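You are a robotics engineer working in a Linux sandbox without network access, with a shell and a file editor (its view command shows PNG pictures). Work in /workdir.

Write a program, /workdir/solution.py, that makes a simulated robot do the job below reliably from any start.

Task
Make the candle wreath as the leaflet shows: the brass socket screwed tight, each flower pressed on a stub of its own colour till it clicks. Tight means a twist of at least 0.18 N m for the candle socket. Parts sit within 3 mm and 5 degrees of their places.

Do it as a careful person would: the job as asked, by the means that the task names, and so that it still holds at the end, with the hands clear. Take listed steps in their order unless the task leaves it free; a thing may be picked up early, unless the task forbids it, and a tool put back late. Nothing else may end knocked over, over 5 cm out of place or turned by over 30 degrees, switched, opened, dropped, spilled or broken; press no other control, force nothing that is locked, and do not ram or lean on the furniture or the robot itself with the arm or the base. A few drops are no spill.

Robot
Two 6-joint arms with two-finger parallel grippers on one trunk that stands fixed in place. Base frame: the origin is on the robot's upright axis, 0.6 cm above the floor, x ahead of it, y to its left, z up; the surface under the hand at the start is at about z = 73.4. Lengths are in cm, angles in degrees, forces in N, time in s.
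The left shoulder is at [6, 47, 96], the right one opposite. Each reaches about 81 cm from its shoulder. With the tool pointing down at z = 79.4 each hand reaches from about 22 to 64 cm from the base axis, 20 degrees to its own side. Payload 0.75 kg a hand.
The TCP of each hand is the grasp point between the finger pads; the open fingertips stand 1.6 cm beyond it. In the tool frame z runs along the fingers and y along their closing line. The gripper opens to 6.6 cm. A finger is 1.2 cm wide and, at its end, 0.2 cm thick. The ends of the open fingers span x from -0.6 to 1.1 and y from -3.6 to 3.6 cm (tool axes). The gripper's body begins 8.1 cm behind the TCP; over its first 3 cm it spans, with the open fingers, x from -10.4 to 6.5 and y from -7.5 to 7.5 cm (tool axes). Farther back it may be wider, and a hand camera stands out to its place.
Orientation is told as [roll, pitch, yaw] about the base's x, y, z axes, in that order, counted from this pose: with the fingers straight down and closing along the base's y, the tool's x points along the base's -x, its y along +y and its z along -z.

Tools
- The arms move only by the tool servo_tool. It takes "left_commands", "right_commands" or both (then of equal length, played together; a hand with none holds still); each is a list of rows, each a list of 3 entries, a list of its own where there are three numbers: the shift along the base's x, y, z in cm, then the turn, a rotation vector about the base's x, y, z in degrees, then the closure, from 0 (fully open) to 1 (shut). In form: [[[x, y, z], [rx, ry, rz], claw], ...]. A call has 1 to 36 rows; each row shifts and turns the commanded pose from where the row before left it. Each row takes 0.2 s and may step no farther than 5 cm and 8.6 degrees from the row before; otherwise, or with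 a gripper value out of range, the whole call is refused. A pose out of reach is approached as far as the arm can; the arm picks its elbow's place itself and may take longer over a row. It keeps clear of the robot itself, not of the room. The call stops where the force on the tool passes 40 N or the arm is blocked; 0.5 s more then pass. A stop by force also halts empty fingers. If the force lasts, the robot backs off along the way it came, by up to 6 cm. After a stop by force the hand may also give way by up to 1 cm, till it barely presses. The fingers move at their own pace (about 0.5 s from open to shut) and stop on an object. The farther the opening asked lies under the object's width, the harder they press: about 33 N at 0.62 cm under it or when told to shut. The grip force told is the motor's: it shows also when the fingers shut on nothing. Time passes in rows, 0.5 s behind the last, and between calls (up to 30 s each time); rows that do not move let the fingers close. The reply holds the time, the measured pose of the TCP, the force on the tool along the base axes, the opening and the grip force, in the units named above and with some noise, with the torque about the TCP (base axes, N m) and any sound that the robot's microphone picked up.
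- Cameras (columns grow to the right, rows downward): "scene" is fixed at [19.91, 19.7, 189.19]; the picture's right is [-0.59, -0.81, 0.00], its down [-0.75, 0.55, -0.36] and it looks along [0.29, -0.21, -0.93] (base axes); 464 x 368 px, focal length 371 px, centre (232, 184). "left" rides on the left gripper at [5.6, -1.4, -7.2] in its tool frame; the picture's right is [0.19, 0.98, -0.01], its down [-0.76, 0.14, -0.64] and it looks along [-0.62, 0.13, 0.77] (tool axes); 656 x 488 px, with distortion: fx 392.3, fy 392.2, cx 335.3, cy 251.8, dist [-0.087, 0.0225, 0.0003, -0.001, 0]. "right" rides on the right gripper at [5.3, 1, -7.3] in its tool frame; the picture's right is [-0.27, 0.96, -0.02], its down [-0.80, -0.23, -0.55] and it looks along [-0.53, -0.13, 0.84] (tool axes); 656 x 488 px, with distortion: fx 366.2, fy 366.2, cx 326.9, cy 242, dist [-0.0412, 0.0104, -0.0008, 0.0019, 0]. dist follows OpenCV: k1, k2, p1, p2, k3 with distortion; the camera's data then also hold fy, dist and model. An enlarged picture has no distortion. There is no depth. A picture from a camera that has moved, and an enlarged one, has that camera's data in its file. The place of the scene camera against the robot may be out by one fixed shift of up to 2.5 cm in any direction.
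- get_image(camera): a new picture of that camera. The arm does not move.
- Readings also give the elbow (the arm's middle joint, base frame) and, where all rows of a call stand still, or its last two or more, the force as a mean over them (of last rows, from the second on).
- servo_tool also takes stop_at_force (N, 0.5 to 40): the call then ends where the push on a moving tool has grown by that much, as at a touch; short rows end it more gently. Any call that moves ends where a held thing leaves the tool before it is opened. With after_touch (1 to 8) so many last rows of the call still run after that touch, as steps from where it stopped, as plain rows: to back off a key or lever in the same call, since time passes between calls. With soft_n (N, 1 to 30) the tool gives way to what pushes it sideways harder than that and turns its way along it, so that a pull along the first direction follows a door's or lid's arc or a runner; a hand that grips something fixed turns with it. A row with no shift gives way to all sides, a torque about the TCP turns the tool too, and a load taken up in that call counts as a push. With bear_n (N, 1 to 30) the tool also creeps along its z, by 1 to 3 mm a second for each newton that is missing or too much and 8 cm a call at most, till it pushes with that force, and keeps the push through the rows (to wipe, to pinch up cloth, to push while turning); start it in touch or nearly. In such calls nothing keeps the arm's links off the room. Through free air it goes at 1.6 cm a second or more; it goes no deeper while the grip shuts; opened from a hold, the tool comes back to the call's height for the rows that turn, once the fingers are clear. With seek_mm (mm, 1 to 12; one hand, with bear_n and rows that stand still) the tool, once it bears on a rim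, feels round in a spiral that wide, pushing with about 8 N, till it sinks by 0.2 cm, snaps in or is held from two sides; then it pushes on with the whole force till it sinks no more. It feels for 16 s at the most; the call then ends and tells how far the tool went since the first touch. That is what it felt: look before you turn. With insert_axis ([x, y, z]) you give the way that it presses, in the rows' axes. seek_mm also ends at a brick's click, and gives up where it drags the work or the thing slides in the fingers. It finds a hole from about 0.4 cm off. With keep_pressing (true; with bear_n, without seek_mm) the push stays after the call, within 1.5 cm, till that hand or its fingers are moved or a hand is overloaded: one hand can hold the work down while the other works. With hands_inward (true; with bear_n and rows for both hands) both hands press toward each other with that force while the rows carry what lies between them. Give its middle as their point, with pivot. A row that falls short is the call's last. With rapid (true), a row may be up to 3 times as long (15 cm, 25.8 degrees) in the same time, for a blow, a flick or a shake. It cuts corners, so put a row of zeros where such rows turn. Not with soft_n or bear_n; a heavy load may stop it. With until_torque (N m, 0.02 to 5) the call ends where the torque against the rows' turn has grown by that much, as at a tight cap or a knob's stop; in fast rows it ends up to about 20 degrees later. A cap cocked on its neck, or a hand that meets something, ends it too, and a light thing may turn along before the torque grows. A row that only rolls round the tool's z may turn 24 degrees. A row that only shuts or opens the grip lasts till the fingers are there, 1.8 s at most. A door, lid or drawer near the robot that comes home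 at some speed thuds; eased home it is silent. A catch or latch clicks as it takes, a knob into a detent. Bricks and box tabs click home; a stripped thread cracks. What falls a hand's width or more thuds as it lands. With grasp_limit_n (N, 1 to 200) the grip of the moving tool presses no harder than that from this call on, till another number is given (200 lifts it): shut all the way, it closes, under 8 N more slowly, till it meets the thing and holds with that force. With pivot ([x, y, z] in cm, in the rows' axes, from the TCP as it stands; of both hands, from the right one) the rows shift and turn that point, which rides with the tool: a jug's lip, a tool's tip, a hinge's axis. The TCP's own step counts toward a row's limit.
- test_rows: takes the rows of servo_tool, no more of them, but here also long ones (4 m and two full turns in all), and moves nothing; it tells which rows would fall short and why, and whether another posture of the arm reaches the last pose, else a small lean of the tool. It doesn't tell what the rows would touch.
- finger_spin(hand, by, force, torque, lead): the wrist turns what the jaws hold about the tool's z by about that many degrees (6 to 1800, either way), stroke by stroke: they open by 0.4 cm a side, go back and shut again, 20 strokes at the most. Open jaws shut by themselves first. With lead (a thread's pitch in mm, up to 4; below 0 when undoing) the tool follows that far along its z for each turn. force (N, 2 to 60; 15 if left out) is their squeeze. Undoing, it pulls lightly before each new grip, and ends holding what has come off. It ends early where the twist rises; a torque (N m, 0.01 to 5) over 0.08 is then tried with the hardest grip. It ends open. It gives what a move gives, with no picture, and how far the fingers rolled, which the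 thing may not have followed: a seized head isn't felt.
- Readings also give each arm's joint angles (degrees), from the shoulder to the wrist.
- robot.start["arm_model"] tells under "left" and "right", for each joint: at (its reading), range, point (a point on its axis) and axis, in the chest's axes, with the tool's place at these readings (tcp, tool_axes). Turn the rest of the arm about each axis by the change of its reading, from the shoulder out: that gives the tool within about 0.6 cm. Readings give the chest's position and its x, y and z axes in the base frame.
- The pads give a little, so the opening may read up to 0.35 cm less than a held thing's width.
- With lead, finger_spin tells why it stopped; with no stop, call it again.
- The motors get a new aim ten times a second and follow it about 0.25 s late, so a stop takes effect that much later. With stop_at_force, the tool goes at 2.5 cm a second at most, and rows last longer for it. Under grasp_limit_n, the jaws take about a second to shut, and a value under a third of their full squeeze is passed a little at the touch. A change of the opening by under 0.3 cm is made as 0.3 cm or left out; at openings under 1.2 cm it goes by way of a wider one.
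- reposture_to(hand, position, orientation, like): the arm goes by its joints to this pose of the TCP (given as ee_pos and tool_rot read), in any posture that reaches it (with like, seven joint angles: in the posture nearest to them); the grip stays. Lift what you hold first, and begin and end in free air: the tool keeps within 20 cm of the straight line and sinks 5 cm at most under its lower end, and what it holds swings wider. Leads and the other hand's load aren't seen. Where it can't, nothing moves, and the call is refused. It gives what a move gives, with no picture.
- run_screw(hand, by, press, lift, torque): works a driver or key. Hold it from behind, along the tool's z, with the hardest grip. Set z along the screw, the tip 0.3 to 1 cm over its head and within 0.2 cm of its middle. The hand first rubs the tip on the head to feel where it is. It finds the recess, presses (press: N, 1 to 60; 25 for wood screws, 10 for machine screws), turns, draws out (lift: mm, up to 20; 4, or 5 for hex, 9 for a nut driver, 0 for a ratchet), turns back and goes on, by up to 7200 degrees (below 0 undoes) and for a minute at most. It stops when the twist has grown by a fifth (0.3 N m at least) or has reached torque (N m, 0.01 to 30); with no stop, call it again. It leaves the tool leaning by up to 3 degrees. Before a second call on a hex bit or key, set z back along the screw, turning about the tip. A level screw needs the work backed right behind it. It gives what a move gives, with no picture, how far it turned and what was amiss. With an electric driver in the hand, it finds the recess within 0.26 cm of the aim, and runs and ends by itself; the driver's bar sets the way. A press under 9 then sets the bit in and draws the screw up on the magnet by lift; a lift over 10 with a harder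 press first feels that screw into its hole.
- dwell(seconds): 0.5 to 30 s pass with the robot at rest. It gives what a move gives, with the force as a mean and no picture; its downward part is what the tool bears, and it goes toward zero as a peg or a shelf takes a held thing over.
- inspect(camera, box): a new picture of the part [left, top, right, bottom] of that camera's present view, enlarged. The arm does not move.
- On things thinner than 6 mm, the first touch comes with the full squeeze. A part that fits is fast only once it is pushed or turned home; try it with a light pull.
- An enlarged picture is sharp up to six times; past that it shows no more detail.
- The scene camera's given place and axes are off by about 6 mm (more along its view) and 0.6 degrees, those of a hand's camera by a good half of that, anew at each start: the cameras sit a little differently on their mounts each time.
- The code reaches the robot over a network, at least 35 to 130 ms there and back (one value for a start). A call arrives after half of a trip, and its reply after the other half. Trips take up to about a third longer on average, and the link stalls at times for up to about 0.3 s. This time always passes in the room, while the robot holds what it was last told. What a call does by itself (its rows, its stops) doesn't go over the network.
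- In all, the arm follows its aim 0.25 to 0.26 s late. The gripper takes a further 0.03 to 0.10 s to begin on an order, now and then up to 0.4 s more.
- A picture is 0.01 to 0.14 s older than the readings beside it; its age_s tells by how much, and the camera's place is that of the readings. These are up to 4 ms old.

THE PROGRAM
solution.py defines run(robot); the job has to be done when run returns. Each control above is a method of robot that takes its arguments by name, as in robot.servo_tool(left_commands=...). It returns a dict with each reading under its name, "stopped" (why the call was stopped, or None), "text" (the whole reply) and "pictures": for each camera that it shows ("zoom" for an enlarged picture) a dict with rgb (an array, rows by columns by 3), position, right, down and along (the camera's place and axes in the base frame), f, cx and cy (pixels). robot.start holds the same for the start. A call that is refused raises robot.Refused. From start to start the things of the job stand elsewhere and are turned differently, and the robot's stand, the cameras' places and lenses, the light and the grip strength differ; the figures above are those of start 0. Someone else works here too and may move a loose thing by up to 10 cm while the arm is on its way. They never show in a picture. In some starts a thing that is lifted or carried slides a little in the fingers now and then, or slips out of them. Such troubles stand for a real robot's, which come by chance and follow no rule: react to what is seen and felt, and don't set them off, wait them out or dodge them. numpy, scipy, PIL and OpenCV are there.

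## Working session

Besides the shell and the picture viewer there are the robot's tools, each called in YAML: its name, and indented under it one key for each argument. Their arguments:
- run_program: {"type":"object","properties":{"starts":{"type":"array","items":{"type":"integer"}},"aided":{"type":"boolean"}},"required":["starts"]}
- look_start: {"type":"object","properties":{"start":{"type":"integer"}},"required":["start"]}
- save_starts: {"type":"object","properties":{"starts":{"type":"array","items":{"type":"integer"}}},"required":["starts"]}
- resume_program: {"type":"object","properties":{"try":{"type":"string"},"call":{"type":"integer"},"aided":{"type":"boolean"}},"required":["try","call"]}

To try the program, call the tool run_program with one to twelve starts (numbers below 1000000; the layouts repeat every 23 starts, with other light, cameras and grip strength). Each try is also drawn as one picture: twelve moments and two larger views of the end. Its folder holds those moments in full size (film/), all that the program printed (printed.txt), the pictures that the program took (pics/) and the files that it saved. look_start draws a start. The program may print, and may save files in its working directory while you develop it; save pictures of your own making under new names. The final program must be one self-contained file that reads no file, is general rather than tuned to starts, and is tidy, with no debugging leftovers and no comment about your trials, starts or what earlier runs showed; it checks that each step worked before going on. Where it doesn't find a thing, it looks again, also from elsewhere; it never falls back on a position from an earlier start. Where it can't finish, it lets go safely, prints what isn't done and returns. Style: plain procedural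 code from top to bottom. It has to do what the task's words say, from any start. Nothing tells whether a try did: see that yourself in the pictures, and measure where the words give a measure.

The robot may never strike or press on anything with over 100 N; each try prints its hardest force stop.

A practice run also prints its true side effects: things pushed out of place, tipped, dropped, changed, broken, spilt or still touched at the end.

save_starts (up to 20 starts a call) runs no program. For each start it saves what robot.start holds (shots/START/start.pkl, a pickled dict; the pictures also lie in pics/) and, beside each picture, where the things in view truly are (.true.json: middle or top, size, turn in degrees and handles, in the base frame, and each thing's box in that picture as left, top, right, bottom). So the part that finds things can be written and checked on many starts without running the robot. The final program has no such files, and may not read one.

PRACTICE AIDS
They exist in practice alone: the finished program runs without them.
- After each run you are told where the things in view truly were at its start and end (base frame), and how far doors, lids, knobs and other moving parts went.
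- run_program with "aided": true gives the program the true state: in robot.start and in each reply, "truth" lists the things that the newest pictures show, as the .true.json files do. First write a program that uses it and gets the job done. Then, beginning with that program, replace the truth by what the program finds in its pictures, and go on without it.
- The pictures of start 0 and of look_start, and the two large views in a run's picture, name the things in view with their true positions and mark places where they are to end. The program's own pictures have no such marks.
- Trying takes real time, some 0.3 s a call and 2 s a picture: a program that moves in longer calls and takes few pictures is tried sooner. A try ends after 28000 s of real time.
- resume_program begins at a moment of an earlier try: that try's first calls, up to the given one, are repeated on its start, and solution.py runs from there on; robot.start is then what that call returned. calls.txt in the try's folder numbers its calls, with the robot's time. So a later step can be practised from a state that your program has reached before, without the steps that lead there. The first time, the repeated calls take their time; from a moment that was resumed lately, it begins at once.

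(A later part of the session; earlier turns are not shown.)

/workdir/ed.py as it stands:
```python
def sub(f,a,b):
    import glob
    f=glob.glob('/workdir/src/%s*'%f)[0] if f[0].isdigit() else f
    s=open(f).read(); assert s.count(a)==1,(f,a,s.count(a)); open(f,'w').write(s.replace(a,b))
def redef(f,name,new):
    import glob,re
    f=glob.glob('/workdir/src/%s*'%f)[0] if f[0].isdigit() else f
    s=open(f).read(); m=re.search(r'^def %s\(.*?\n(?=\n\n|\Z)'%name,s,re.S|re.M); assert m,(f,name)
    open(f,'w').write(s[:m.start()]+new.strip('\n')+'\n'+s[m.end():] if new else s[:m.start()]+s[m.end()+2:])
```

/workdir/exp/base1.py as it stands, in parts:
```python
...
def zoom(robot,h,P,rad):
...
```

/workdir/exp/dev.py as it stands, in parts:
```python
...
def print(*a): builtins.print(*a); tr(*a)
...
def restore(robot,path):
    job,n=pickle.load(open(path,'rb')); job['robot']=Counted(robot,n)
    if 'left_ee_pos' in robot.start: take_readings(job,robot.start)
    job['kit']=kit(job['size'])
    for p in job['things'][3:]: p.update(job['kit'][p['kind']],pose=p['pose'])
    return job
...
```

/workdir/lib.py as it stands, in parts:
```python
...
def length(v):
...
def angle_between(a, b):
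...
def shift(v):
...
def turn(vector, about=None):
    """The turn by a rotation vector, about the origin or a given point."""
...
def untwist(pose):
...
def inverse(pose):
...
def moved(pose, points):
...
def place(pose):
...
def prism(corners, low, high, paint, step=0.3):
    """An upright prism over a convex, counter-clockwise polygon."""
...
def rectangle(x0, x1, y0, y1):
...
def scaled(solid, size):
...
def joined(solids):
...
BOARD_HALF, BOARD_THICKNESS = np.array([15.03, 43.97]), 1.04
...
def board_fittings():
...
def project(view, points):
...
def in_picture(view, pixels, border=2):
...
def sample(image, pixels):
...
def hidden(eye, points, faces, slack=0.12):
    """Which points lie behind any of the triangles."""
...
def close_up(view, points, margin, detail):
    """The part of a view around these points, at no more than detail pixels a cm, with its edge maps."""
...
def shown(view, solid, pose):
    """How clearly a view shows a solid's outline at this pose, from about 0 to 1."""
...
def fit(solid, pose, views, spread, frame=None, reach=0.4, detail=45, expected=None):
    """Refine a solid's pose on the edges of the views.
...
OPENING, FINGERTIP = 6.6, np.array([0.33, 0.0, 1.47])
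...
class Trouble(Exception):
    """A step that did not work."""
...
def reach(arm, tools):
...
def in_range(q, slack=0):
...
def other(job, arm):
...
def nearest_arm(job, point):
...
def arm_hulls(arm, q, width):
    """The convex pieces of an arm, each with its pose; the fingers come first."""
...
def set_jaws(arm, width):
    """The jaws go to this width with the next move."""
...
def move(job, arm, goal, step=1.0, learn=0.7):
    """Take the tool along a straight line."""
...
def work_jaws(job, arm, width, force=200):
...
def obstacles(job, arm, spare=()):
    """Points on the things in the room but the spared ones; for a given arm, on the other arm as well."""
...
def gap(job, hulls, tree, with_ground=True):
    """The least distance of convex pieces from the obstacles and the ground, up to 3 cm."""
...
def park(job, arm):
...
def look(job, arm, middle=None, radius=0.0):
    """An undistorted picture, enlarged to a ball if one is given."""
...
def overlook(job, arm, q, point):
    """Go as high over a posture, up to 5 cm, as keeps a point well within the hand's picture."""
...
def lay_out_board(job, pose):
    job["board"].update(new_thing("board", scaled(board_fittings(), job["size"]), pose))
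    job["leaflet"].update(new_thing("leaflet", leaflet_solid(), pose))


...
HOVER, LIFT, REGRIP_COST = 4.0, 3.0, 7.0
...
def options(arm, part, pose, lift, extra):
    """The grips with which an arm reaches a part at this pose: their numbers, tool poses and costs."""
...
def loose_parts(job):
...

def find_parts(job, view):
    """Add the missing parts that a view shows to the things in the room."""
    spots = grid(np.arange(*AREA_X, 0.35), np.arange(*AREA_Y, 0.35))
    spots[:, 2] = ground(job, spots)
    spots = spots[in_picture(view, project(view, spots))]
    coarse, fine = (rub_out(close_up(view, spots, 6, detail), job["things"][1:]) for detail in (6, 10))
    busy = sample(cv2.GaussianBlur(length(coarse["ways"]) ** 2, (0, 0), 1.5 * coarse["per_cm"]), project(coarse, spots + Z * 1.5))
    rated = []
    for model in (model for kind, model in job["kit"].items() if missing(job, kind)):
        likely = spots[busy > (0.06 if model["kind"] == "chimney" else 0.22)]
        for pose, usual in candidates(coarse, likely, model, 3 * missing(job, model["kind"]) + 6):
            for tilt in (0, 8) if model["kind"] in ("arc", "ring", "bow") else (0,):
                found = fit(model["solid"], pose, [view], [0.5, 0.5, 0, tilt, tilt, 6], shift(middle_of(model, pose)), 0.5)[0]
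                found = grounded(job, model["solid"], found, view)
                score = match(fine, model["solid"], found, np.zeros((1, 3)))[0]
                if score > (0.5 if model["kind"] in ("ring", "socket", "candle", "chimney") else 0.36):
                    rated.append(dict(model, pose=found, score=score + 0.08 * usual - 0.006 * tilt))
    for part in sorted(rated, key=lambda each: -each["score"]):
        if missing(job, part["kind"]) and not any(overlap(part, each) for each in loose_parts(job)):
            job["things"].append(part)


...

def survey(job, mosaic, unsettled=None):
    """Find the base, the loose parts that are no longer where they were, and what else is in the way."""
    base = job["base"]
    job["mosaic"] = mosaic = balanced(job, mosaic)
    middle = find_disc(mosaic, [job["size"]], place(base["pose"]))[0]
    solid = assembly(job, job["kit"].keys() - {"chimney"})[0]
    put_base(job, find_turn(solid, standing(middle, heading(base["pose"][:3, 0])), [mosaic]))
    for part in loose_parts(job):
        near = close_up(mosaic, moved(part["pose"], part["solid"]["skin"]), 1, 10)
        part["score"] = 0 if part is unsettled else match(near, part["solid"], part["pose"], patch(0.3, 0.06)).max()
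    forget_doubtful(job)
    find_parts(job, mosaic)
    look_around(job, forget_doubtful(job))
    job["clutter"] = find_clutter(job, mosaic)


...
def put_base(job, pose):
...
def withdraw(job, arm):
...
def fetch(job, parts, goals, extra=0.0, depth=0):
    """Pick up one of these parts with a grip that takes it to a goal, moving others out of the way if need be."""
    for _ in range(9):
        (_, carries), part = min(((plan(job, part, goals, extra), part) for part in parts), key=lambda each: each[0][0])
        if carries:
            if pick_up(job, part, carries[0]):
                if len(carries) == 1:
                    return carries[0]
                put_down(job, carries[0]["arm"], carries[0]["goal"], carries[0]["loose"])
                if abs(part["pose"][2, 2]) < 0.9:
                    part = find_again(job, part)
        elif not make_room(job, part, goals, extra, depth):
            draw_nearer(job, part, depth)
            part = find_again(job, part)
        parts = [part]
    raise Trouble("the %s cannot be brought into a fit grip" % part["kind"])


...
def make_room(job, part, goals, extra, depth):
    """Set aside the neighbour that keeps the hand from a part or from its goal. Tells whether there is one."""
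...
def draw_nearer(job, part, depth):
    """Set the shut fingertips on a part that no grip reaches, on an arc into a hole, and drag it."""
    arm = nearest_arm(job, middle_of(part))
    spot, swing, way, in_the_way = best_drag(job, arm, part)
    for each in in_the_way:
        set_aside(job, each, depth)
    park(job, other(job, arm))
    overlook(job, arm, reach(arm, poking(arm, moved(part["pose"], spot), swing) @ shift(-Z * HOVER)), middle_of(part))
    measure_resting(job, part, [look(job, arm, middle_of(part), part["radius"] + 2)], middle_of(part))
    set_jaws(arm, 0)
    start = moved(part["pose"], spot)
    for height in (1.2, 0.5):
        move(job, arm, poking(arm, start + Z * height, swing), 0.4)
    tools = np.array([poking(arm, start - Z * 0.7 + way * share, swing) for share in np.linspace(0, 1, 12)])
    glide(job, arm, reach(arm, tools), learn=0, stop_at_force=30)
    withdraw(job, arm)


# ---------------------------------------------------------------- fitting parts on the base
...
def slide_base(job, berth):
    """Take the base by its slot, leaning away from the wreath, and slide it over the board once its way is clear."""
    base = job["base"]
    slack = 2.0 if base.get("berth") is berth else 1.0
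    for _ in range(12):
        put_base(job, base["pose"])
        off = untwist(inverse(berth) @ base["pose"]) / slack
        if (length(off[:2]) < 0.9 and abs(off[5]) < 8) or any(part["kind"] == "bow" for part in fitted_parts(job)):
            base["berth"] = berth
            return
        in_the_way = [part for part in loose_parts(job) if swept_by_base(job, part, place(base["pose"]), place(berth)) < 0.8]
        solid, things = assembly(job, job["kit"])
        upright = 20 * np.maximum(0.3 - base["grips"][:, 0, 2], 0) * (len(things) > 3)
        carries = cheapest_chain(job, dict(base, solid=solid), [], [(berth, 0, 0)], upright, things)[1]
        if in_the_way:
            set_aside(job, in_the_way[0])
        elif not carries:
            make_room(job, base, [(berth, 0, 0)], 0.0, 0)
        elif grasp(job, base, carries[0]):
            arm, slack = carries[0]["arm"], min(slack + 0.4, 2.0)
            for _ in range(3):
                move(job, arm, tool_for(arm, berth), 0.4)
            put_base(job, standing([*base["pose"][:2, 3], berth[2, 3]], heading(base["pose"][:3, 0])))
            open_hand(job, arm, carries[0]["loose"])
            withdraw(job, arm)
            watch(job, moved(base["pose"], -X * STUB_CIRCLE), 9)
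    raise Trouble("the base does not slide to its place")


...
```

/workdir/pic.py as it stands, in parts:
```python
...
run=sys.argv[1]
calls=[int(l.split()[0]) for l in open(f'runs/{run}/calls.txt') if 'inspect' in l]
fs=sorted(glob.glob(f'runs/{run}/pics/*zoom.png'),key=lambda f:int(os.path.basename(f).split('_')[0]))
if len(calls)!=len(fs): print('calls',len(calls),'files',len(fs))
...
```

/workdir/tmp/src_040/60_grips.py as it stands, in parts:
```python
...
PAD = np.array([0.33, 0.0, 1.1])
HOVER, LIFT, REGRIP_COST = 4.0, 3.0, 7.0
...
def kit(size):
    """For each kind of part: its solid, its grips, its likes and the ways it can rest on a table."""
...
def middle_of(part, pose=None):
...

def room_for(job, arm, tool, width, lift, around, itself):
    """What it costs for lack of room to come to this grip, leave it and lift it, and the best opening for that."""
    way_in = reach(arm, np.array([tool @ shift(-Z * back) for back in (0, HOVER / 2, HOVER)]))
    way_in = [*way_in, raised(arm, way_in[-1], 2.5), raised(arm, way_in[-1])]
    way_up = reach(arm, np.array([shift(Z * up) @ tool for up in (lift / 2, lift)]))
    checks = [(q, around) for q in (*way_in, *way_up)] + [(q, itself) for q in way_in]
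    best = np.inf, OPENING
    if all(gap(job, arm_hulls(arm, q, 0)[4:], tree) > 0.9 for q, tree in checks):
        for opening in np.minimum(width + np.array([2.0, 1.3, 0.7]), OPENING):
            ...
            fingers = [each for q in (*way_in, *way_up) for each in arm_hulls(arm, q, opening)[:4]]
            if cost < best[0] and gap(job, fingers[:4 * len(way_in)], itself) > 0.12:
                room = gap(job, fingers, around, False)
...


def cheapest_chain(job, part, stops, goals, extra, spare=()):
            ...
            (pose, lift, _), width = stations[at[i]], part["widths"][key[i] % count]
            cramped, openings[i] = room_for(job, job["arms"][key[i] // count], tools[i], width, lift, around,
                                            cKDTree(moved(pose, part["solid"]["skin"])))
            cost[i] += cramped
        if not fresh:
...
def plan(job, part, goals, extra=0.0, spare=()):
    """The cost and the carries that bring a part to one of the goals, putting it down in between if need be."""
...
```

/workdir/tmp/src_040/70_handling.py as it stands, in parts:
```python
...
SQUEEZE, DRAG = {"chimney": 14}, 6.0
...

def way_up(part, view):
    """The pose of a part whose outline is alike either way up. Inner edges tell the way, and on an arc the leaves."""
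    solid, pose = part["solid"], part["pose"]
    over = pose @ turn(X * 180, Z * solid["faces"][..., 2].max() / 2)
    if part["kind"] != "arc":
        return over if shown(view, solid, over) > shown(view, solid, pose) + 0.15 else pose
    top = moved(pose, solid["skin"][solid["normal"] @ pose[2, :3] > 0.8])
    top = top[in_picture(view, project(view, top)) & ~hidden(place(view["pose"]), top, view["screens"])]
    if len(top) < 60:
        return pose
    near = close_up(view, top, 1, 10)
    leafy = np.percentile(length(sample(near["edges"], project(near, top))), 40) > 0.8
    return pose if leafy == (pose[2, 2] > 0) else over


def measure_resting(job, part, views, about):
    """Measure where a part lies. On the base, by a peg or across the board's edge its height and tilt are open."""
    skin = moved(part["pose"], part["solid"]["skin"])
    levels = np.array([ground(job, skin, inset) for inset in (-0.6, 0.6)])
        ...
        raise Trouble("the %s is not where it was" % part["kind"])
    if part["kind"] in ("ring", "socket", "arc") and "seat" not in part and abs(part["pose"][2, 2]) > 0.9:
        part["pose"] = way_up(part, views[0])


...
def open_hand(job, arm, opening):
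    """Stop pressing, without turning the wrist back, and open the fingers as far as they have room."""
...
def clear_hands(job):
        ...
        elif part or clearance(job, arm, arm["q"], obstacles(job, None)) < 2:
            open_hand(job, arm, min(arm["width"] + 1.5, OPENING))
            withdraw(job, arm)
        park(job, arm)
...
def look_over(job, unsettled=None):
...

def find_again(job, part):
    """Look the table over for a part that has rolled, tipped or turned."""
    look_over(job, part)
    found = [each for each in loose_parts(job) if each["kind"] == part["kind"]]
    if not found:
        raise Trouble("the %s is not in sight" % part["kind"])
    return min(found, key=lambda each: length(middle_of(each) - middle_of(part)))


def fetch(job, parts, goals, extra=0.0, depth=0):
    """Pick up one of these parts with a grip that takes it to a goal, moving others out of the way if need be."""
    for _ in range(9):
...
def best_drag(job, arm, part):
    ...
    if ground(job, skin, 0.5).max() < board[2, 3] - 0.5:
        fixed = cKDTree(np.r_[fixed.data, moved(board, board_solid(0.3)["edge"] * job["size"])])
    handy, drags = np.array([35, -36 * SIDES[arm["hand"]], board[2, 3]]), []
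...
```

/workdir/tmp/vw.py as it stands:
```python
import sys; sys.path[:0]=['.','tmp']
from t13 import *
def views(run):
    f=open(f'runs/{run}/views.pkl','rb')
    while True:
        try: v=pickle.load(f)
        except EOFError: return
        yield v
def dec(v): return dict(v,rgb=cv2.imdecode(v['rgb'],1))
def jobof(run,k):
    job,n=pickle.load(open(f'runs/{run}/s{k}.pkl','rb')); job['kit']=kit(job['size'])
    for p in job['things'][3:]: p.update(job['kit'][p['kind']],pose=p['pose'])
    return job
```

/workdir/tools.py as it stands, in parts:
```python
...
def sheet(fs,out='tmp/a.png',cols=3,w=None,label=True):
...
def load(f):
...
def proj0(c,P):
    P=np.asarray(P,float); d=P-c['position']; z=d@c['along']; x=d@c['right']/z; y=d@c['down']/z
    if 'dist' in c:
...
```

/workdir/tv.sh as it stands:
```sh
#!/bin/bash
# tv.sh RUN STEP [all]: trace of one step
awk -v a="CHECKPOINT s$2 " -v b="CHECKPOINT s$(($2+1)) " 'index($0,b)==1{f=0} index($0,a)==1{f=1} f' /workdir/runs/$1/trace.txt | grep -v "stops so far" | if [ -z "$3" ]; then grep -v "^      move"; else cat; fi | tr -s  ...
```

View /workdir/runs/040_start21/film.png

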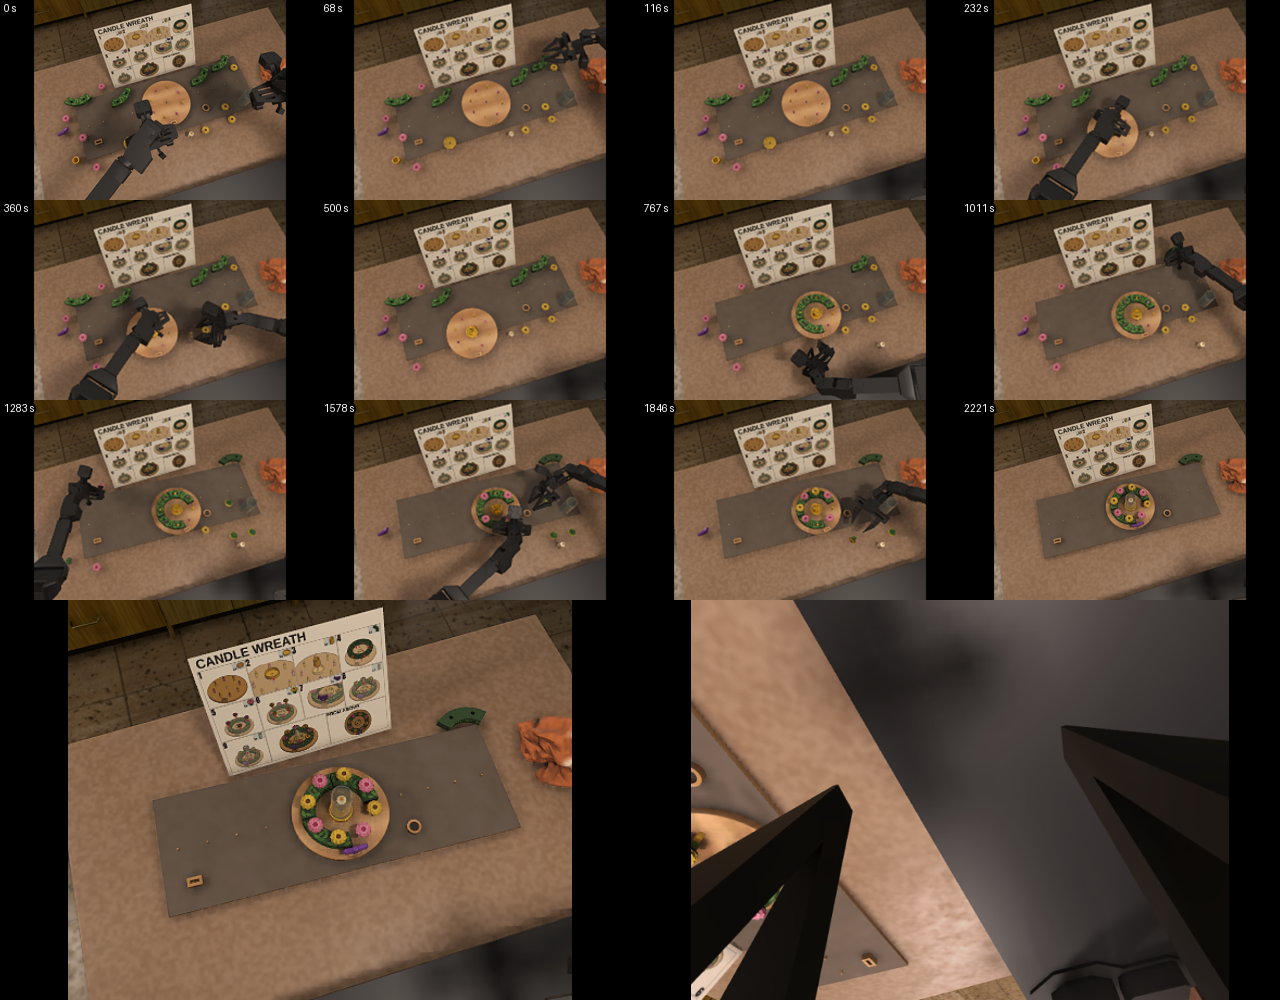

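```bash
cd /workdir && ls runs/040_start21/film | tr '\n' ' '; ./tv.sh 040_start21 16 all | head -22 | cut -c1-200; ./tv.sh 040_start21 5 all | sed -n '/#734 grasp/,/#760 survey/p' | cut -c1-150;  python3 tmp/mos.py 3 26 040_start21:5:55:-25 040_start21:6:55:-25 040_start21:13:55:-25
```

```text
00_0s.png 01_68s.png 02_116s.png 03_232s.png 04_360s.png 05_500s.png 06_767s.png 07_1011s.png 08_1283s.png 09_1578s.png 10_1846s.png 11_2221s.png CHECKPOINT s16 1358 t 2150.2
STEP chimney
 #1358 grasp chimney right wide 6.6
 fit[242] chimney [-.22 -.39 .27 -.06 -.04 0.] [.74] at [-11.32 -32.75 -1.31] tilt .1
 #1362 stopped in row 7 (right hand: the force on the tool passed its limit at 42 N (the readings are from after the stop; the commanded pose is now the measured one
 move z82.70 [1.3 -.29 2.69] [1. -2.9 -1.4] [2.2 .7 3.]
 fit[243] chimney [.03 -.02 .01 -.1 -.11 0.] [.71 .69] at [-11.29 -32.78 -1.3] tilt .2
 #1364 stopped in row 4 (right hand: the force on the tool passed its limit at 47 N (the readings are from after the stop; the commanded pose is now the measured one
 move z80.40 [1.48 -.83 4.98] [2. -3.3 -3.2] [-1.3 .1 1.3]
 #1365 stopped in row 4 (right hand: the force on the tool passed its limit at 40 N (the readings are from after the stop; the commanded pose is now the measured one
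 move z79.56 [1.13 -1.11 4.93] [1.9 -2.6 -3.2] [.2 .3 -2.9]
 move z79.01 [.28 .06 .56] [.3 -0. -.6] [.3 -.9 2.7]
 jaws 4.52 tw before .15
 q [4. 22. 119. 38. 37. -102.] lean 23 w 4.52 True
 move z82.51 [.12 -.02 .33] [-.1 -.8 .1] [.5 -.3 -5.5]
 fit[244] chimney [0. -0. .03 -.45 .45 .19] [.68] at [-10.69 -32.1 2.02] tilt .7 w [4.52]
 fit[245] chimney [-0. -0. 0. -0. .01 0.] [.68] at [-10.69 -32.1 2.02] tilt .7 w [4.52]
 #1369 bring_over right
 q [41. 45. 49. 1. 63. -4.] lean 23 w 4.52 None
 #1370 take_post left chimney
 q [-38. 31. 82. -29. 39. 45.] lean 36 w 6.60 None
 base #1373 [.67 .47 .67 .47] [-.02 .02 .03] [[-.01 .03 -0.] [-.06 -.01 -.01]]
 #734 grasp arc right wide 4.7
 fit[110] arc [0. -0. 0. .11 -.33 -.06] [.78] at [21.53 -36.44 -.35] tilt 179.8
 move z77.98 [.15 -.15 .34] [-.5 -.2 .1] [1.9 -.2 1.8]
 fit[111] arc [0. .01 -0. -0. -.08 .02] [.77 .75] at [21.53 -36.43 -.35] tilt 179.9
 move z76.20 [-.16 .1 -.08] [-.3 .4 .3] [-8. 1.6 3.2]
 move z75.56 [.04 -.34 .24] [.4 -.2 -.6] [-8.8 .2 6.6]
 move z75.14 [.4 -.62 .7] [.2 -.5 -.8] [-11.1 .1 9.9]
Trying again: the fingers do not get round the arc
 #741 open_hand right
 jaws 6.14 tw before .12
 #760 survey
```

View /workdir/tmp/a.png

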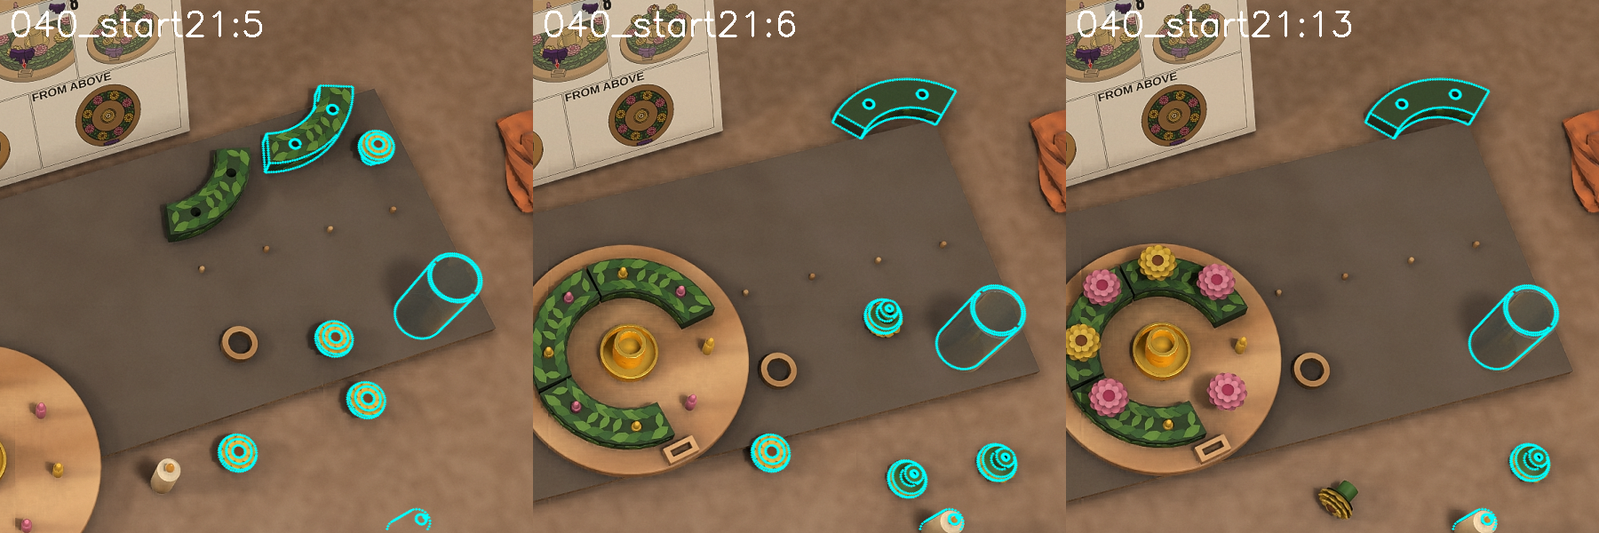

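```bash
cd /workdir && awk '$1>=738 && $1<=750' runs/040_start21/calls.txt | tr '\n' ';'; grep -c reposture runs/040_start21/calls.txt; cat > tmp/tile.py <<'E'
# tile.py RUN x y from to R: scene crops around a point over time
import sys,glob,os,json
sys.path.insert(0,'.')
from tools import *
run=sys.argv[1]; P=np.array([float(sys.argv[2]),float(sys.argv[3]),76]); a,b=int(sys.argv[4]),int(sys.argv[5])
calls=[int(l.split()[0]) for l in open(f'runs/{run}/calls.txt') if 'inspect' in l]
fs=sorted(glob.glob(f'runs/{run}/pics/*zoom.png'),key=lambda f:int(os.path.basename(f).split('_')[0])); ims=[]
for c,f in zip(calls,fs):
    if a<=c<=b:
        j=json.load(open(f[:-4]+'.json')); j=j.get('camera',j) if isinstance(j.get('camera'),dict) else j
        if j['position'][2]<140: continue
        d=P-j['position']; u=j['f']*(d@j['right'])/(d@j['along'])+j['cx']; v=j['f']*(d@j['down'])/(d@j['along'])+j['cy']
        im=np.array(Image.open(f).convert('RGB'))
        if 0<=u<im.shape[1] and 0<=v<im.shape[0]: cv2.putText(im,str(c),(10,40),0,1.3,(255,255,255),2); ims.append(im)
sheet(ims,cols=6,w=260,label=False)
E
python3 tmp/tile.py 040_start21 44 -29 470 800
```

```text
738 1223.2 s inspect;739 1224.8 s servo_tool;740 1225.9 s servo_tool;741 1226.9 s servo_tool;742 1227.8 s servo_tool;743 1229.1 s servo_tool;744 1232.1 s servo_tool;745 1238.2 s servo_tool;746 1238.4 s inspect;747 1238.6 s inspect;748 1238.8 s inspect;749 1238.9 s inspect;750 1239.1 s inspect;0
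```

View /workdir/tmp/a.png

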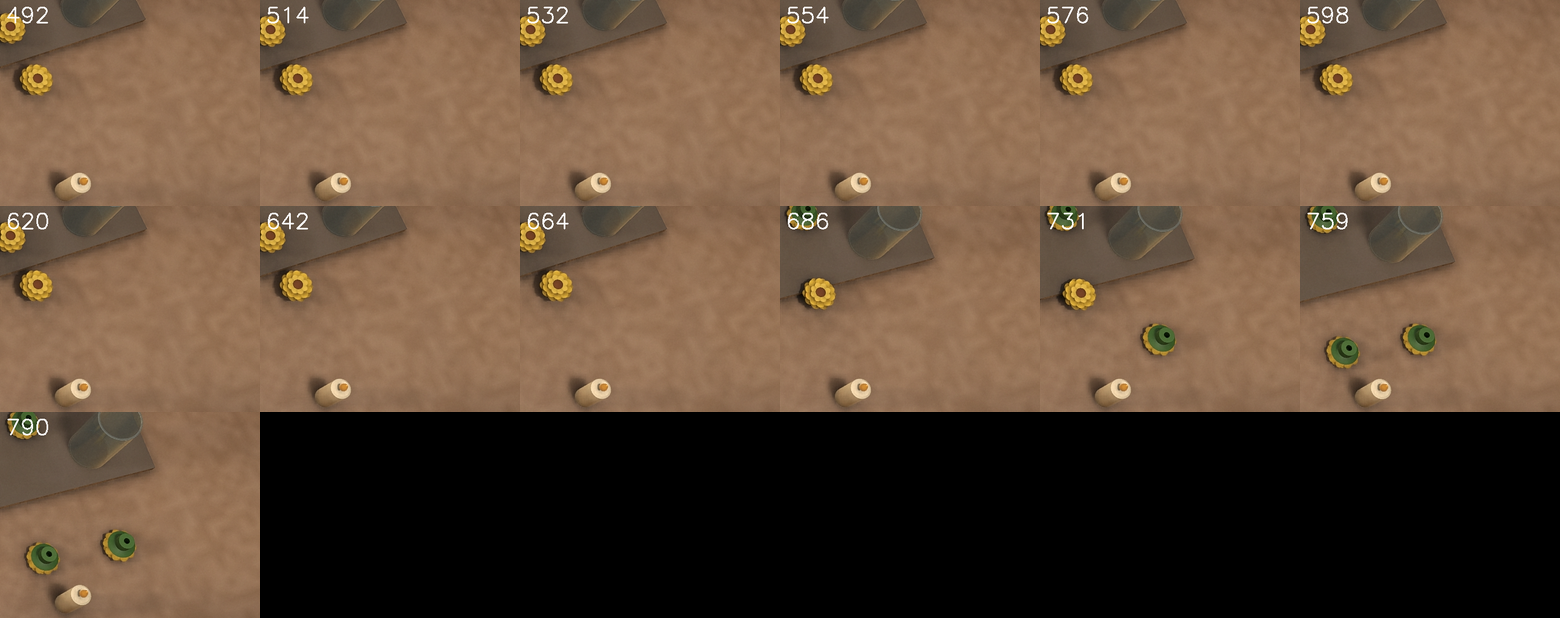

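```bash
cd /workdir && cat > tmp/e4.py <<'E'
import sys; sys.path.insert(0,'.')
from ed import *
import re
# way_up moves to the finder's file and is applied by the finder and by grasp
s=open('src/70_handling.py').read(); w=re.search(r'^def way_up\(.*?\n(?=\n\n)',s,re.S|re.M).group(0)
redef('70','way_up','')
sub('70','''    if part["kind"] in ("ring", "socket", "arc") and "seat" not in part and abs(part["pose"][2, 2]) > 0.9:
        part["pose"] = way_up(part, views[0])
''','')
sub('62','def find_parts(job','''def way_up(part, view):
    """A part's pose, turned over if need be. Inner edges tell which way up ring and socket lie, and the leaves an arc."""
    solid, pose = part["solid"], part["pose"]
    over = pose @ turn(X * 180, Z * solid["faces"][..., 2].max() / 2)
    if part["kind"] not in ("ring", "socket", "arc") or "seat" in part or abs(pose[2, 2]) < 0.9:
        return pose
    if part["kind"] != "arc":
        return over if shown(view, solid, over) > shown(view, solid, pose) + 0.15 else pose
    top = moved(pose, solid["skin"][solid["normal"] @ pose[2, :3] > 0.8])
    top = top[in_picture(view, project(view, top)) & ~hidden(place(view["pose"]), top, view["screens"])]
    if len(top) < 150:
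        return pose
    near = close_up(view, top, 1, 10)
    leafy = np.percentile(length(sample(near["edges"], project(near, top))), 40) > 1.0
    return pose if leafy == (pose[2, 2] > 0) else over


def find_parts(job''')
sub('62','''            job["things"].append(part)''','''            job["things"].append(dict(part, pose=way_up(part, view)))''')
redef('70','grasp','''def come_down(job, arm, part, goal):
    """Bring the open fingers to a pose by a part. They line up before they pass its top."""
    under = moved(part["pose"], part["solid"]["skin"])[:, 2].max() + 0.5 - moved(goal, FINGERTIP)[2]
    above = shift(Z * min(under, arm["tool"][2, 3] - goal[2, 3])) @ goal
    if under > 0 and abs(moved(inverse(goal), place(arm["tool"]))[1]) > 0.5 and in_range(reach(arm, above)):
        move(job, arm, above)
    move(job, arm, goal)
    if arm["tool"][2, 3] > goal[2, 3] + 1.5:
        raise Trouble("the fingers do not get round the %s" % part["kind"])


def grasp(job, part, carry):
    """Look at a part from above and from nearby, and shut the fingers on it unless it lies too far off the plan."""
    arm, grip, planned = carry["arm"], carry["grip"], part["pose"] @ carry["grip"]
    job["trying"] = [planned]
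    park(job, other(job, arm))
    set_jaws(arm, carry["wide"])
    overlook(job, arm, reach(arm, planned @ shift(-Z * HOVER)), moved(planned, PAD))
    views = []
    for back in (HOVER, 1.5):
        pad = moved(part["pose"] @ grip, PAD)
        views.append(look(job, arm, (pad + middle_of(part)) / 2, part["radius"] + 2))
        measure_resting(job, part, views, pad)
        part["pose"] = way_up(part, views[0])
        off = untwist(inverse(planned) @ part["pose"] @ grip)
        reached = in_range(reach(arm, part["pose"] @ grip @ np.array([shift(-Z * back), np.eye(4)])), 3).all()
        if length(off[:3]) > 0.9 or length(off[3:]) > 7 or not reached:
            return False
        come_down(job, arm, part, part["pose"] @ grip @ shift(-Z * back))
    for back in (0.6, 0):
        come_down(job, arm, part, part["pose"] @ grip @ shift(-Z * back))
    if length(moved(arm["tool"], PAD) - moved(part["pose"] @ grip, PAD)) > 0.7:
        raise Trouble("the fingers do not get round the %s" % part["kind"])
    work_jaws(job, arm, 0, SQUEEZE.get(part["kind"], 200))
    if not 0.55 * carry["width"] < arm["width"] < carry["width"] + 0.6:
        raise Trouble("the fingers have missed the %s" % part["kind"])
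    arm["load"], arm["grip"] = part, inverse(arm["tool"]) @ part["pose"]
    arm["grip"][1, 3] -= moved(arm["grip"] @ grip, PAD)[1]
    return True
''')
sub('70','''            open_hand(job, arm, min(arm["width"] + 1.5, OPENING))
''','''            gripping = arm["claw"] == 1 and arm["width"] > 0.35
            open_hand(job, arm, min(arm["width"] + 1.5 * gripping, OPENING))
''')
sub('70','''moved(board, board_solid(0.3)["edge"] * job["size"])''','''moved(board, job["board"]["rim"])''')
sub('50','''scaled(board_fittings(), job["size"]), pose))''','''scaled(board_fittings(), job["size"]), pose), rim=board_slab(0.3)["edge"] * job["size"])''')
redef('25','board_solid','''def board_slab(step):
    x, y = BOARD_HALF
    return prism(rectangle(-x, x, -y, y), -BOARD_THICKNESS, 0, "other", step)


def board_solid():
    """The work board with its pegs and holders; its origin is the middle of its top."""
    return joined([board_slab(1.0), board_fittings()])
''')
sub('60','''            cramped, openings[i] = room_for(job, job["arms"][key[i] // count], tools[i], width, lift, around,
                                            cKDTree(moved(pose, part["solid"]["skin"])))
''','''            close_by = cKDTree(np.r_[moved(pose, part["solid"]["skin"]), moved(job["board"]["pose"], job["board"]["rim"])])
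            cramped, openings[i] = room_for(job, job["arms"][key[i] // count], tools[i], width, lift, around, close_by)
''')
s=open('src/60_grips.py').read().replace('around, itself)','around, close_by)').replace('(q, itself)','(q, close_by)').replace('], itself)','], close_by)'); open('src/60_grips.py','w').write(s)
sub('62','def survey(job','''def find_board(job, view):
    """Follow the board where it has been pushed."""
    solid, pose = scaled(board_solid(), job["size"]), job["board"]["pose"]
    found = fit(solid, pose, [view], [2, 2, 0, 0, 0, 3], reach=3.2)[0]
    if shown(view, solid, found) > shown(view, solid, pose) + 0.1:
        job["board"]["pose"] = found


def survey(job''')
sub('62','''    base = job["base"]
    job["mosaic"] = mosaic''','''    base = job["base"]
    find_board(job, mosaic)
    job["mosaic"] = mosaic''')
sub('62','Find the base, the loose parts','Find board and base, the loose parts')
sub('exp/dev.py',"    job['kit']=kit(job['size'])\n","    job['kit']=kit(job['size']); job['board']['rim']=board_slab(.3)['edge']*job['size']\n")
sub('tmp/vw.py',"job['kit']=kit(job['size'])","job['kit']=kit(job['size']); job['board']['rim']=board_slab(.3)['edge']*job['size']")
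E
python3 tmp/e4.py && python3 build.py && cat > tmp/t67.py <<'E'
from vw import *
for a in sys.argv[1:]:
    r,k=a.split(':'); job=jobof(r,k); m=job['mosaic']; P=job['board']['pose']; t0=time.time(); find_board(job,m); s=scaled(board_solid(),job['size'])
    def st(p):
        top=moved(p['pose'],p['solid']['skin'][p['solid']['normal']@p['pose'][2,:3]>.8]); near=close_up(m,top,1,10); return np.percentile(length(sample(near["edges"], project(near, top))), 40)
    print(a,untwist(inverse(P)@job['board']['pose'])[[0,1,5]].round(1),'%.2f %.2f %.1fs'%(shown(m,s,P),shown(m,s,job['board']['pose']),time.time()-t0),['%.1f'%st(p) for p in loose_parts(job) if p['kind']=='arc'],[p['kind'] for p in loose_parts(job) if way_up(p,m) is not p['pose']])
E
python3 tmp/t67.py 040_start21:6 040_start{12,13,14,15,16,17,18,19,20,21,22}:0 040_start{15,17,18,19,20}:17;  ./tv.sh 040_start17 14 | grep -E "fit|grasp|draw|stopped|Try" | cut -c1-110 | head -14
```

```text
040_start21:6 [-1.5 -0.  -3.8] 0.18 0.80 0.7s ['0.1'] []
040_start12:0 [ 0.  0. -0.] 0.78 0.78 0.6s ['8.5', '10.2', '11.9', '12.9'] []
040_start13:0 [0. 0. 0.] 0.82 0.82 0.5s ['9.1', '11.7', '11.2', '10.0'] []
040_start14:0 [0. 0. 0.] 0.83 0.83 0.6s ['8.5', '7.1', '7.5', '8.4'] []
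040_start15:0 [0. 0. 0.] 0.76 0.76 0.6s ['13.7', '13.3', '14.4', '13.2'] []
040_start16:0 [ 0. -0. -0.] 0.80 0.80 0.7s ['15.5', '15.7', '17.5', '13.2'] []
040_start17:0 [0. 0. 0.] 0.87 0.87 0.5s ['7.7', '9.4', '9.7', '8.9'] []
040_start18:0 [ 0.  0. -0.] 0.70 0.70 0.5s ['10.4', '9.1', '9.4', '8.0'] []
040_start19:0 [0. 0. 0.] 0.78 0.78 0.3s ['27.2', '29.8', '23.1', '26.5'] []
040_start20:0 [0. 0. 0.] 0.75 0.75 0.6s ['9.4', '9.0', '8.3', '8.1'] []
040_start21:0 [-0.  0.  0.] 0.74 0.74 0.6s ['11.1', '10.8', '10.7', '9.6'] []
040_start22:0 [ 0. -0. -0.] 0.74 0.74 0.6s ['7.9', '6.1', '9.6', '9.1'] []
040_start15:17 [0. 0. 0.] 0.78 0.78 0.5s [] []
040_start17:17 [0. 0. 0.] 0.92 0.92 0.5s [] []
040_start18:17 [ 0.  0. -0.] 0.73 0.73 0.5s [] []
040_start19:17 [0. 0. 0.] 0.75 0.75 0.3s [] []
040_start20:17 [0. 0. 0.] 0.81 0.81 0.7s [] []
 #950 grasp base left wide 4.9
 fit[215] base [-.07 -.02 .1 .05 .25 -.14] [.88] at [0. 0. 0.] tilt .3
 fit[216] base [-.01 .01 .03 -.07 .08 .06] [.88 .82] at [0. -0. 0.] tilt .3
 #966 draw_nearer bow
 fit[217] bow [-.03 -.14 .25 -.26 -.22 .01] [.75] at [-4.21 38.1 -.64] tilt 89.7
 #989 draw_nearer bow
 fit[218] bow [-.03 -.07 .22 -.2 -.34 .34] [.71] at [-6.54 37.05 -.67] tilt 89.6
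 #1012 draw_nearer bow
 fit[219] bow [-.02 -.09 .22 .35 -.6 .27] [.73] at [-8.65 35.89 -.68] tilt 89.3
 #1035 draw_nearer bow
 fit[220] bow [-.03 .09 .21 -.26 -20.14 7.2] [.75] at [-14.54 35.09 -1.87] tilt 70.9
 #1058 draw_nearer bow
 fit[221] bow [-.26 .27 .53 -.43 -19.7 7.01] [.75] at [-14.66 35.12 -1.92] tilt 71.3
 #1063 stopped in row 7 (left hand: the force on the tool changed by as much as was asked; the commanded pose 
```

```bash
cd /workdir && cat > tmp/t68.py <<'E'
from vw import *
job=jobof('040_start17',14); p=[e for e in loose_parts(job) if e['kind']=='bow'][0]; st=job['steps'][0]; job['failed']=[]
put_base(job,st['berth']); print(job['size'],inverse(job['board']['pose'])@p['pose'])
around=obstacles(job,None,[p]); it=cKDTree(moved(p['pose'],p['solid']['skin'])); arm=job['arms'][0]
g,T,c=options(arm,p,p['pose'],LIFT,0)
for i in np.argsort(c)[:40:4]:
    H=arm_hulls(arm,reach(arm,T[i]),6.6); print('%.1f w%.1f lean %.0f'%(c[i],p['widths'][g[i]],angle_between(T[i][:3,2],-Z)),room_for(job,arm,T[i],p['widths'][g[i]],LIFT,around,it),'%.2f %.2f %.2f'%(gap(job,H[:4],it),gap(job,H[:4],it,False),gap(job,H[:4],around,False)))
E
python3 tmp/t68.py;  ./tv.sh 040_start17 14 | grep -E "fit|grasp|draw|stopped|Try" | cut -c1-110 | sed -n '15,24p'; python3 pic.py 040_start17 4 '967:1110' 
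```

```text
0.9298388885046921 [[-0.56   0.     0.828 -7.288]
 [-0.828  0.    -0.56  39.842]
 [-0.    -1.     0.     0.558]
 [ 0.     0.     0.     1.   ]]
0.0 w5.6 lean 0 (inf, 6.6) -0.04 0.54 -0.25
0.1 w5.6 lean 7 (inf, 6.6) -0.11 0.54 -0.24
0.1 w5.6 lean 8 (inf, np.float64(6.2790333310281525)) 0.36 0.50 -0.16
0.2 w5.6 lean 15 (inf, 6.6) -0.16 0.54 -0.22
0.4 w5.6 lean 22 (inf, 6.6) -0.21 0.54 -0.20
0.7 w5.6 lean 15 (inf, np.float64(6.2790333310281525)) 0.30 0.50 -0.20
0.8 w5.6 lean 30 (inf, np.float64(6.2790333310281525)) 0.22 0.50 -0.07
1.4 w5.6 lean 8 (inf, np.float64(6.2790333310281525)) 0.36 0.50 -0.17
1.5 w5.6 lean 0 (inf, np.float64(6.2790333310281525)) 0.42 0.50 -0.14
1.6 w5.6 lean 7 (inf, np.float64(6.2790333310281525)) 0.36 0.50 -0.13
 #1081 draw_nearer bow
 fit[222] bow [-.27 .27 .52 -.63 -19.49 7.02] [.74] at [-14.68 35.11 -1.92] tilt 71.6
 #1104 grasp bow left wide 6.3
 fit[223] bow [.02 -.19 .58 -6.2 -13.4 -1.] [.69] at [-15.03 35.2 -1.86] tilt 78.9
 #1106 grasp bow left wide 6.6
 fit[224] bow [-.01 .03 .01 .14 -.07 -.18] [.66] at [-15.04 35.24 -1.86] tilt 78.8
 fit[225] bow [.01 -0. -.02 -.18 .04 .09] [.68 .64] at [-15.03 35.23 -1.87] tilt 78.9
 fit[226] bow [.01 .01 -.05 -.13 -.22 -.58] [.63] at [-14.99 35.27 1.12] tilt 78.3 w [5.42]
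 fit[227] bow [0. -0. -0. -.02 .01 -.01] [.63] at [-14.99 35.27 1.12] tilt 78.3 w [5.42]
 fit[227] bow [.02 -.02 .1 -.39 -.08 -.06] [.55 .7] at [-11.14 .08 3.03] tilt .9 w [5.42]
```

View /workdir/tmp/a.png

```text
read_image /workdir/tmp/a.png failed: ret.returncode=1, ret.stderr=b'convert: the picture is 1560x8034 pixels; each side may be at most 4096\n'
```

```bash
cd /workdir && cat > tmp/e5.py <<'E'
import sys; sys.path.insert(0,'.')
from ed import *
sub('70','''        elif not make_room(job, part, goals, extra, depth):
            draw_nearer(job, part, depth)
''','''        elif not make_room(job, part, goals, extra, depth) and draw_nearer(job, part, depth):
''')
sub('70','for _ in range(9):','for _ in range(12):')
sub('70','''on an arc into a hole, and drag it."""
    arm = nearest_arm(job, middle_of(part))
''','''on an arc into a hole, and drag it.

    Tells whether it did so: a part that turns out to lie otherwise than thought is left for a new plan.
    """
    arm, thought = nearest_arm(job, middle_of(part)), part["pose"]
''')
sub('70','''    set_jaws(arm, 0)
    start =''','''    if far_apart(thought, part["pose"]):
        return False
    set_jaws(arm, 0)
    start =''')
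sub('70','''stop_at_force=30)
    withdraw(job, arm)
''','''stop_at_force=30)
    withdraw(job, arm)
    return True
''')
sub('70','''        off = untwist(inverse(planned) @ part["pose"] @ grip)
''','')
sub('70','''if length(off[:3]) > 0.9 or length(off[3:]) > 7 or not reached:''','''if far_apart(planned, part["pose"] @ grip) or not reached:''')
sub('70','def come_down(','''def far_apart(one, two):
    off = untwist(inverse(one) @ two)
    return length(off[:3]) > 0.9 or length(off[3:]) > 7


def come_down(''')
E
python3 tmp/e5.py; ./tv.sh 040_start16 1 | sed -n '/screw_down/,$p' | awk '/push/{printf "%s/%s ", $(NF-2), $NF; next} /jaws|open_hand/{next} {print ""; print substr($0,1,120)}' | grep -v '^$' | cut -c1-330
```

```text
 #397 screw_down left socket
-4/-.01 87/.02 121/.06 
 base #405 [.78 .76 .69 .76 .72 .68 .77 .72 .76 .75 .77 .73 .75 .71 .8 .7 .78 .77 .78 .77] [.06 .04 -.15] [[.04 .02 -.07
 fit[66] socket [-.01 -0. .35 -.18 -.09 0.] [.76 .53] at [-.01 -0. .57] tilt .2
-148/-.02 -57/.03 34/.03 122/.05 
 base #418 [.74 .78 .64 .77 .63 .69 .69 .72 .7 .77 .72 .73 .7 .71 .75 .7 .75 .77 .75 .77] [-.06 -.06 -.05] [[.06 .01 -.0
 fit[68] socket [0. -.01 -.08 -.08 .11 -0.] [.76 .56] at [-.01 -.01 .49] tilt .3
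-148/.03 -57/.07 33/.04 122/.04 
 base #431 [.76 .77 .67 .76 .66 .68 .7 .72 .73 .76 .74 .73 .73 .71 .77 .7 .76 .77 .76 .77] [.02 -.09 .02] [[.06 .03 -.06
 fit[70] socket [0. .01 -.09 .24 -.12 0.] [.75 .59] at [-.01 -0. .4] tilt .1
-148/.01 -58/.04 33/.07 122/.06 
 base #444 [.76 .77 .69 .77 .67 .68 .73 .72 .75 .76 .76 .73 .73 .7 .78 .7 .77 .77 .77 .77] [-.03 -.01 .02] [[.06 .02 -.0
 fit[72] socket [0. .01 -.1 .16 .07 0.] [.74 .53] at [-.01 .01 .3] tilt .1
-148/.00 -58/.07 33/.01 121/.04 
 base #457 [.77 .77 .67 .77 .72 .68 .74 .71 .75 .76 .76 .73 .76 .72 .79 .7 .76 .77 .76 .77] [.02 -.09 -.12] [[.05 .01 -.
 fit[74] socket [.01 -0. -.1 -.07 -.15 -0.] [.74 .54] at [0. 0. .2] tilt .2
-148/-.02 -57/.05 
 #464 stopped in row 2 (left hand: the torque grew by the amount asked; the commanded pose is now the measured one
-55/-.36 -55/.03 -55/.25 -53/.39 -53/.35 -51/.29 -49/.37 
 base #475 [.74 .75 .73 .74 .72 .66 .75 .71 .61 .77 .73 .75 .73 .72 .76 .7 .75 .75 .75 .75] [.08 .05 -.13] [[.02 -.02 -.
 fit[76] socket [.06 -.01 -.04 .13 .71 0.] [.72 .5] at [.06 -.01 .15] tilt .6
 #476 check socket
 base #478 [.85 .76 .85 .76] [-0. -.01 -.06] [[.05 -.03 .02] [-.01 .02 -.03]]
 fit[78] socket [-.02 -.03 .06 -.15 .02 0.] [.8 .73] at [.04 -.04 .21] tilt .6
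 fit[80] ring [-.04 0. .01 0. -0. 0.] [.95 .77] at [-.01 -.07 .05] tilt .6
 #494 survey
RESULT socket [.06 -0. .55]
```

```bash
cd /workdir && for a in "16 1" "17 9" "12 14"; do set -- $a; echo "== $a"; ./tv.sh 040_start$1 $2 | grep -A1 -E "grasp|set_aside" | grep -vE "^--" | sed -E 's/fit\[[0-9]+\] [a-z ]+//; s/wide //' | tr '\n' ' ' | sed 's/#/\n#/g' | cut -c1-140; echo; done
```

```text
== 16 1
 
#166 grasp socket left 5.1  [-.01 -.08 -.04 .33 -.25 0.] [.82] at [3.49 14.55 2.07] tilt 179.6  
#202 grasp socket left 5.1  [.08 .03 -.04 -.33 .08 .36] [.55] at [-15.51 15.75 -1.06] tilt 89.7  
#221 grasp socket left 5.1  [.04 .34 -.46 -.49 .08 -.01] [.57] at [-15.96 14.44 -2.46] tilt .9  
#223 grasp socket right 5.1  [.04 .04 -.13 .45 .38 0.] [.83] at [-15.94 14.49 1.04] tilt 179.7  
#258 grasp socket left 5.1  [.07 .05 .02 .32 -0. .01] [.57] at [-14.08 -24.45 -1.] tilt 89.7  
#277 grasp socket left 5.1  [.01 .28 -.44 -.23 .12 -0.] [.57] at [-15.99 14.44 -2.46] tilt .5  
#279 grasp socket right 5.1  [.05 .06 -.14 .37 .34 0.] [.8] at [-15.95 14.5 1.02] tilt 179.8  
#314 grasp socket right 5.1  [.06 .02 -.07 .09 0. -.21] [.78] at [-14.92 -20.94 -1.08] tilt 90.1  
#335 grasp socket left 5.1  [.03 -.08 -.2 .05 .32 0.] [.83] at [-15.96 14.44 -2.75] tilt .3 

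== 17 9
 
#658 grasp pink flower left 5.6  [.2 -.07 .13 -.05 -.06 0.] [.78] at [-15.7 34.17 .71] tilt 179.9  
#695 grasp pink flower left 5.6  [.05 -.09 .17 .06 .02 .04] [.62] at [-14.34 15.02 -1.76] tilt 61.0 

== 12 14
 
#835 set_aside candle  
#835 grasp candle right 4.1  [.03 .05 .14 .02 .26 0.] [.91] at [.24 -13.35 -1.35] tilt .3  
#856 grasp base right 5.1  [0. .09 .07 -.1 .16 .09] [.86] at [0. 0. 0.] tilt .2  
#871 grasp bow left 6.6  [0. -.04 .06 -1.62 .14 .33] [.74] at [-9.88 35.49 -.76] tilt 91.6  
#891 grasp bow right 3.2  [-.07 -.1 .06 .59 -.04 .71] [.86] at [-23.59 -8.16 -2.39] tilt .6 
```

```bash
cd /workdir && grep -c far_apart src/70_handling.py && cat > tmp/e6.py <<'E'
import sys; sys.path.insert(0,'.')
from ed import *
sub('62','''def way_up(part, view):''','''def turned_over(part):
    return part["pose"] @ turn(X * 180, Z * part["solid"]["faces"][..., 2].max() / 2)


def way_up(part, view):''')
sub('62','''    solid, pose = part["solid"], part["pose"]
    over = pose @ turn(X * 180, Z * solid["faces"][..., 2].max() / 2)
''','''    solid, pose, over = part["solid"], part["pose"], turned_over(part)
''')
redef('70','find_again','''def find_again(job, part):
    """Look the table over for a part that has rolled, tipped or turned. Rolling does not swap its ends."""
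    look_over(job, part)
    alike = [each for each in loose_parts(job) if each["kind"] == part["kind"]]
    if not alike:
        raise Trouble("the %s is not in sight" % part["kind"])
    found = min(alike, key=lambda each: length(middle_of(each) - middle_of(part)))
    if part["kind"] in ("ring", "socket") and found["pose"][:2, 2] @ part["pose"][:2, 2] < -0.5:
        found["pose"] = turned_over(found)
    return found
''')
E
python3 tmp/e6.py && python3 build.py && cat > tmp/t69.py <<'E'
from vw import *
import collections; R=collections.defaultdict(dict)
for f in sorted(glob.glob('runs/0[2-9]*/s0.pkl')):
    s=int(f.split('start')[1].split('/')[0])
    try: job=pickle.load(open(f,'rb'))[0]
    except Exception: continue
    R[s%23][s]='%.2f '%job['size']+' '.join(sorted('%s%d'%(p['kind'][:2],round(angle_between(p['pose'][:3,2],Z)/10)*10) for p in job['things'][3:] if p['pose'][2,2]<.8))
for k in sorted(R): print(k,R[k])
E
python3 tmp/t69.py
```

```text
3
0 {0: '0.96 ', 23: '0.96 ', 46: '0.96 ', 69: '0.96 '}
1 {1: '0.98 bo90', 24: '0.98 bo90', 47: '0.98 bo90', 70: '0.98 bo90'}
2 {2: '0.98 bo90', 25: '0.98 bo90', 48: '0.98 bo90', 71: '0.98 bo90'}
3 {3: '1.00 bo90', 26: '1.00 bo90', 49: '1.00 bo90'}
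4 {4: '0.94 ', 27: '0.94 ', 73: '0.94 '}
5 {5: '0.94 ', 28: '0.94 ', 74: '0.94 '}
6 {6: '0.96 bo90 pi180', 29: '0.96 bo90 pi180', 75: '0.96 bo90 pi180'}
7 {7: '0.93 pi60', 30: '0.93 pi60'}
8 {8: '1.00 ', 31: '1.00 ', 77: '1.00 '}
9 {9: '0.99 ', 78: '0.99 '}
10 {10: '0.97 ch90', 33: '0.97 ch90', 56: '0.97 ch90'}
11 {11: '0.93 bo90', 34: '0.93 bo90', 57: '0.93 bo90'}
12 {12: '0.97 bo90'}
13 {13: '0.94 pi60'}
14 {14: '0.99 bo90'}
15 {15: '0.93 bo90'}
16 {16: '0.99 so180'}
17 {17: '0.93 bo90 pi180'}
18 {18: '0.97 bo90'}
19 {19: '0.93 '}
20 {20: '0.99 bo90 ye180'}
21 {21: '0.93 '}
22 {22: '0.97 bo90 ch90'}
```

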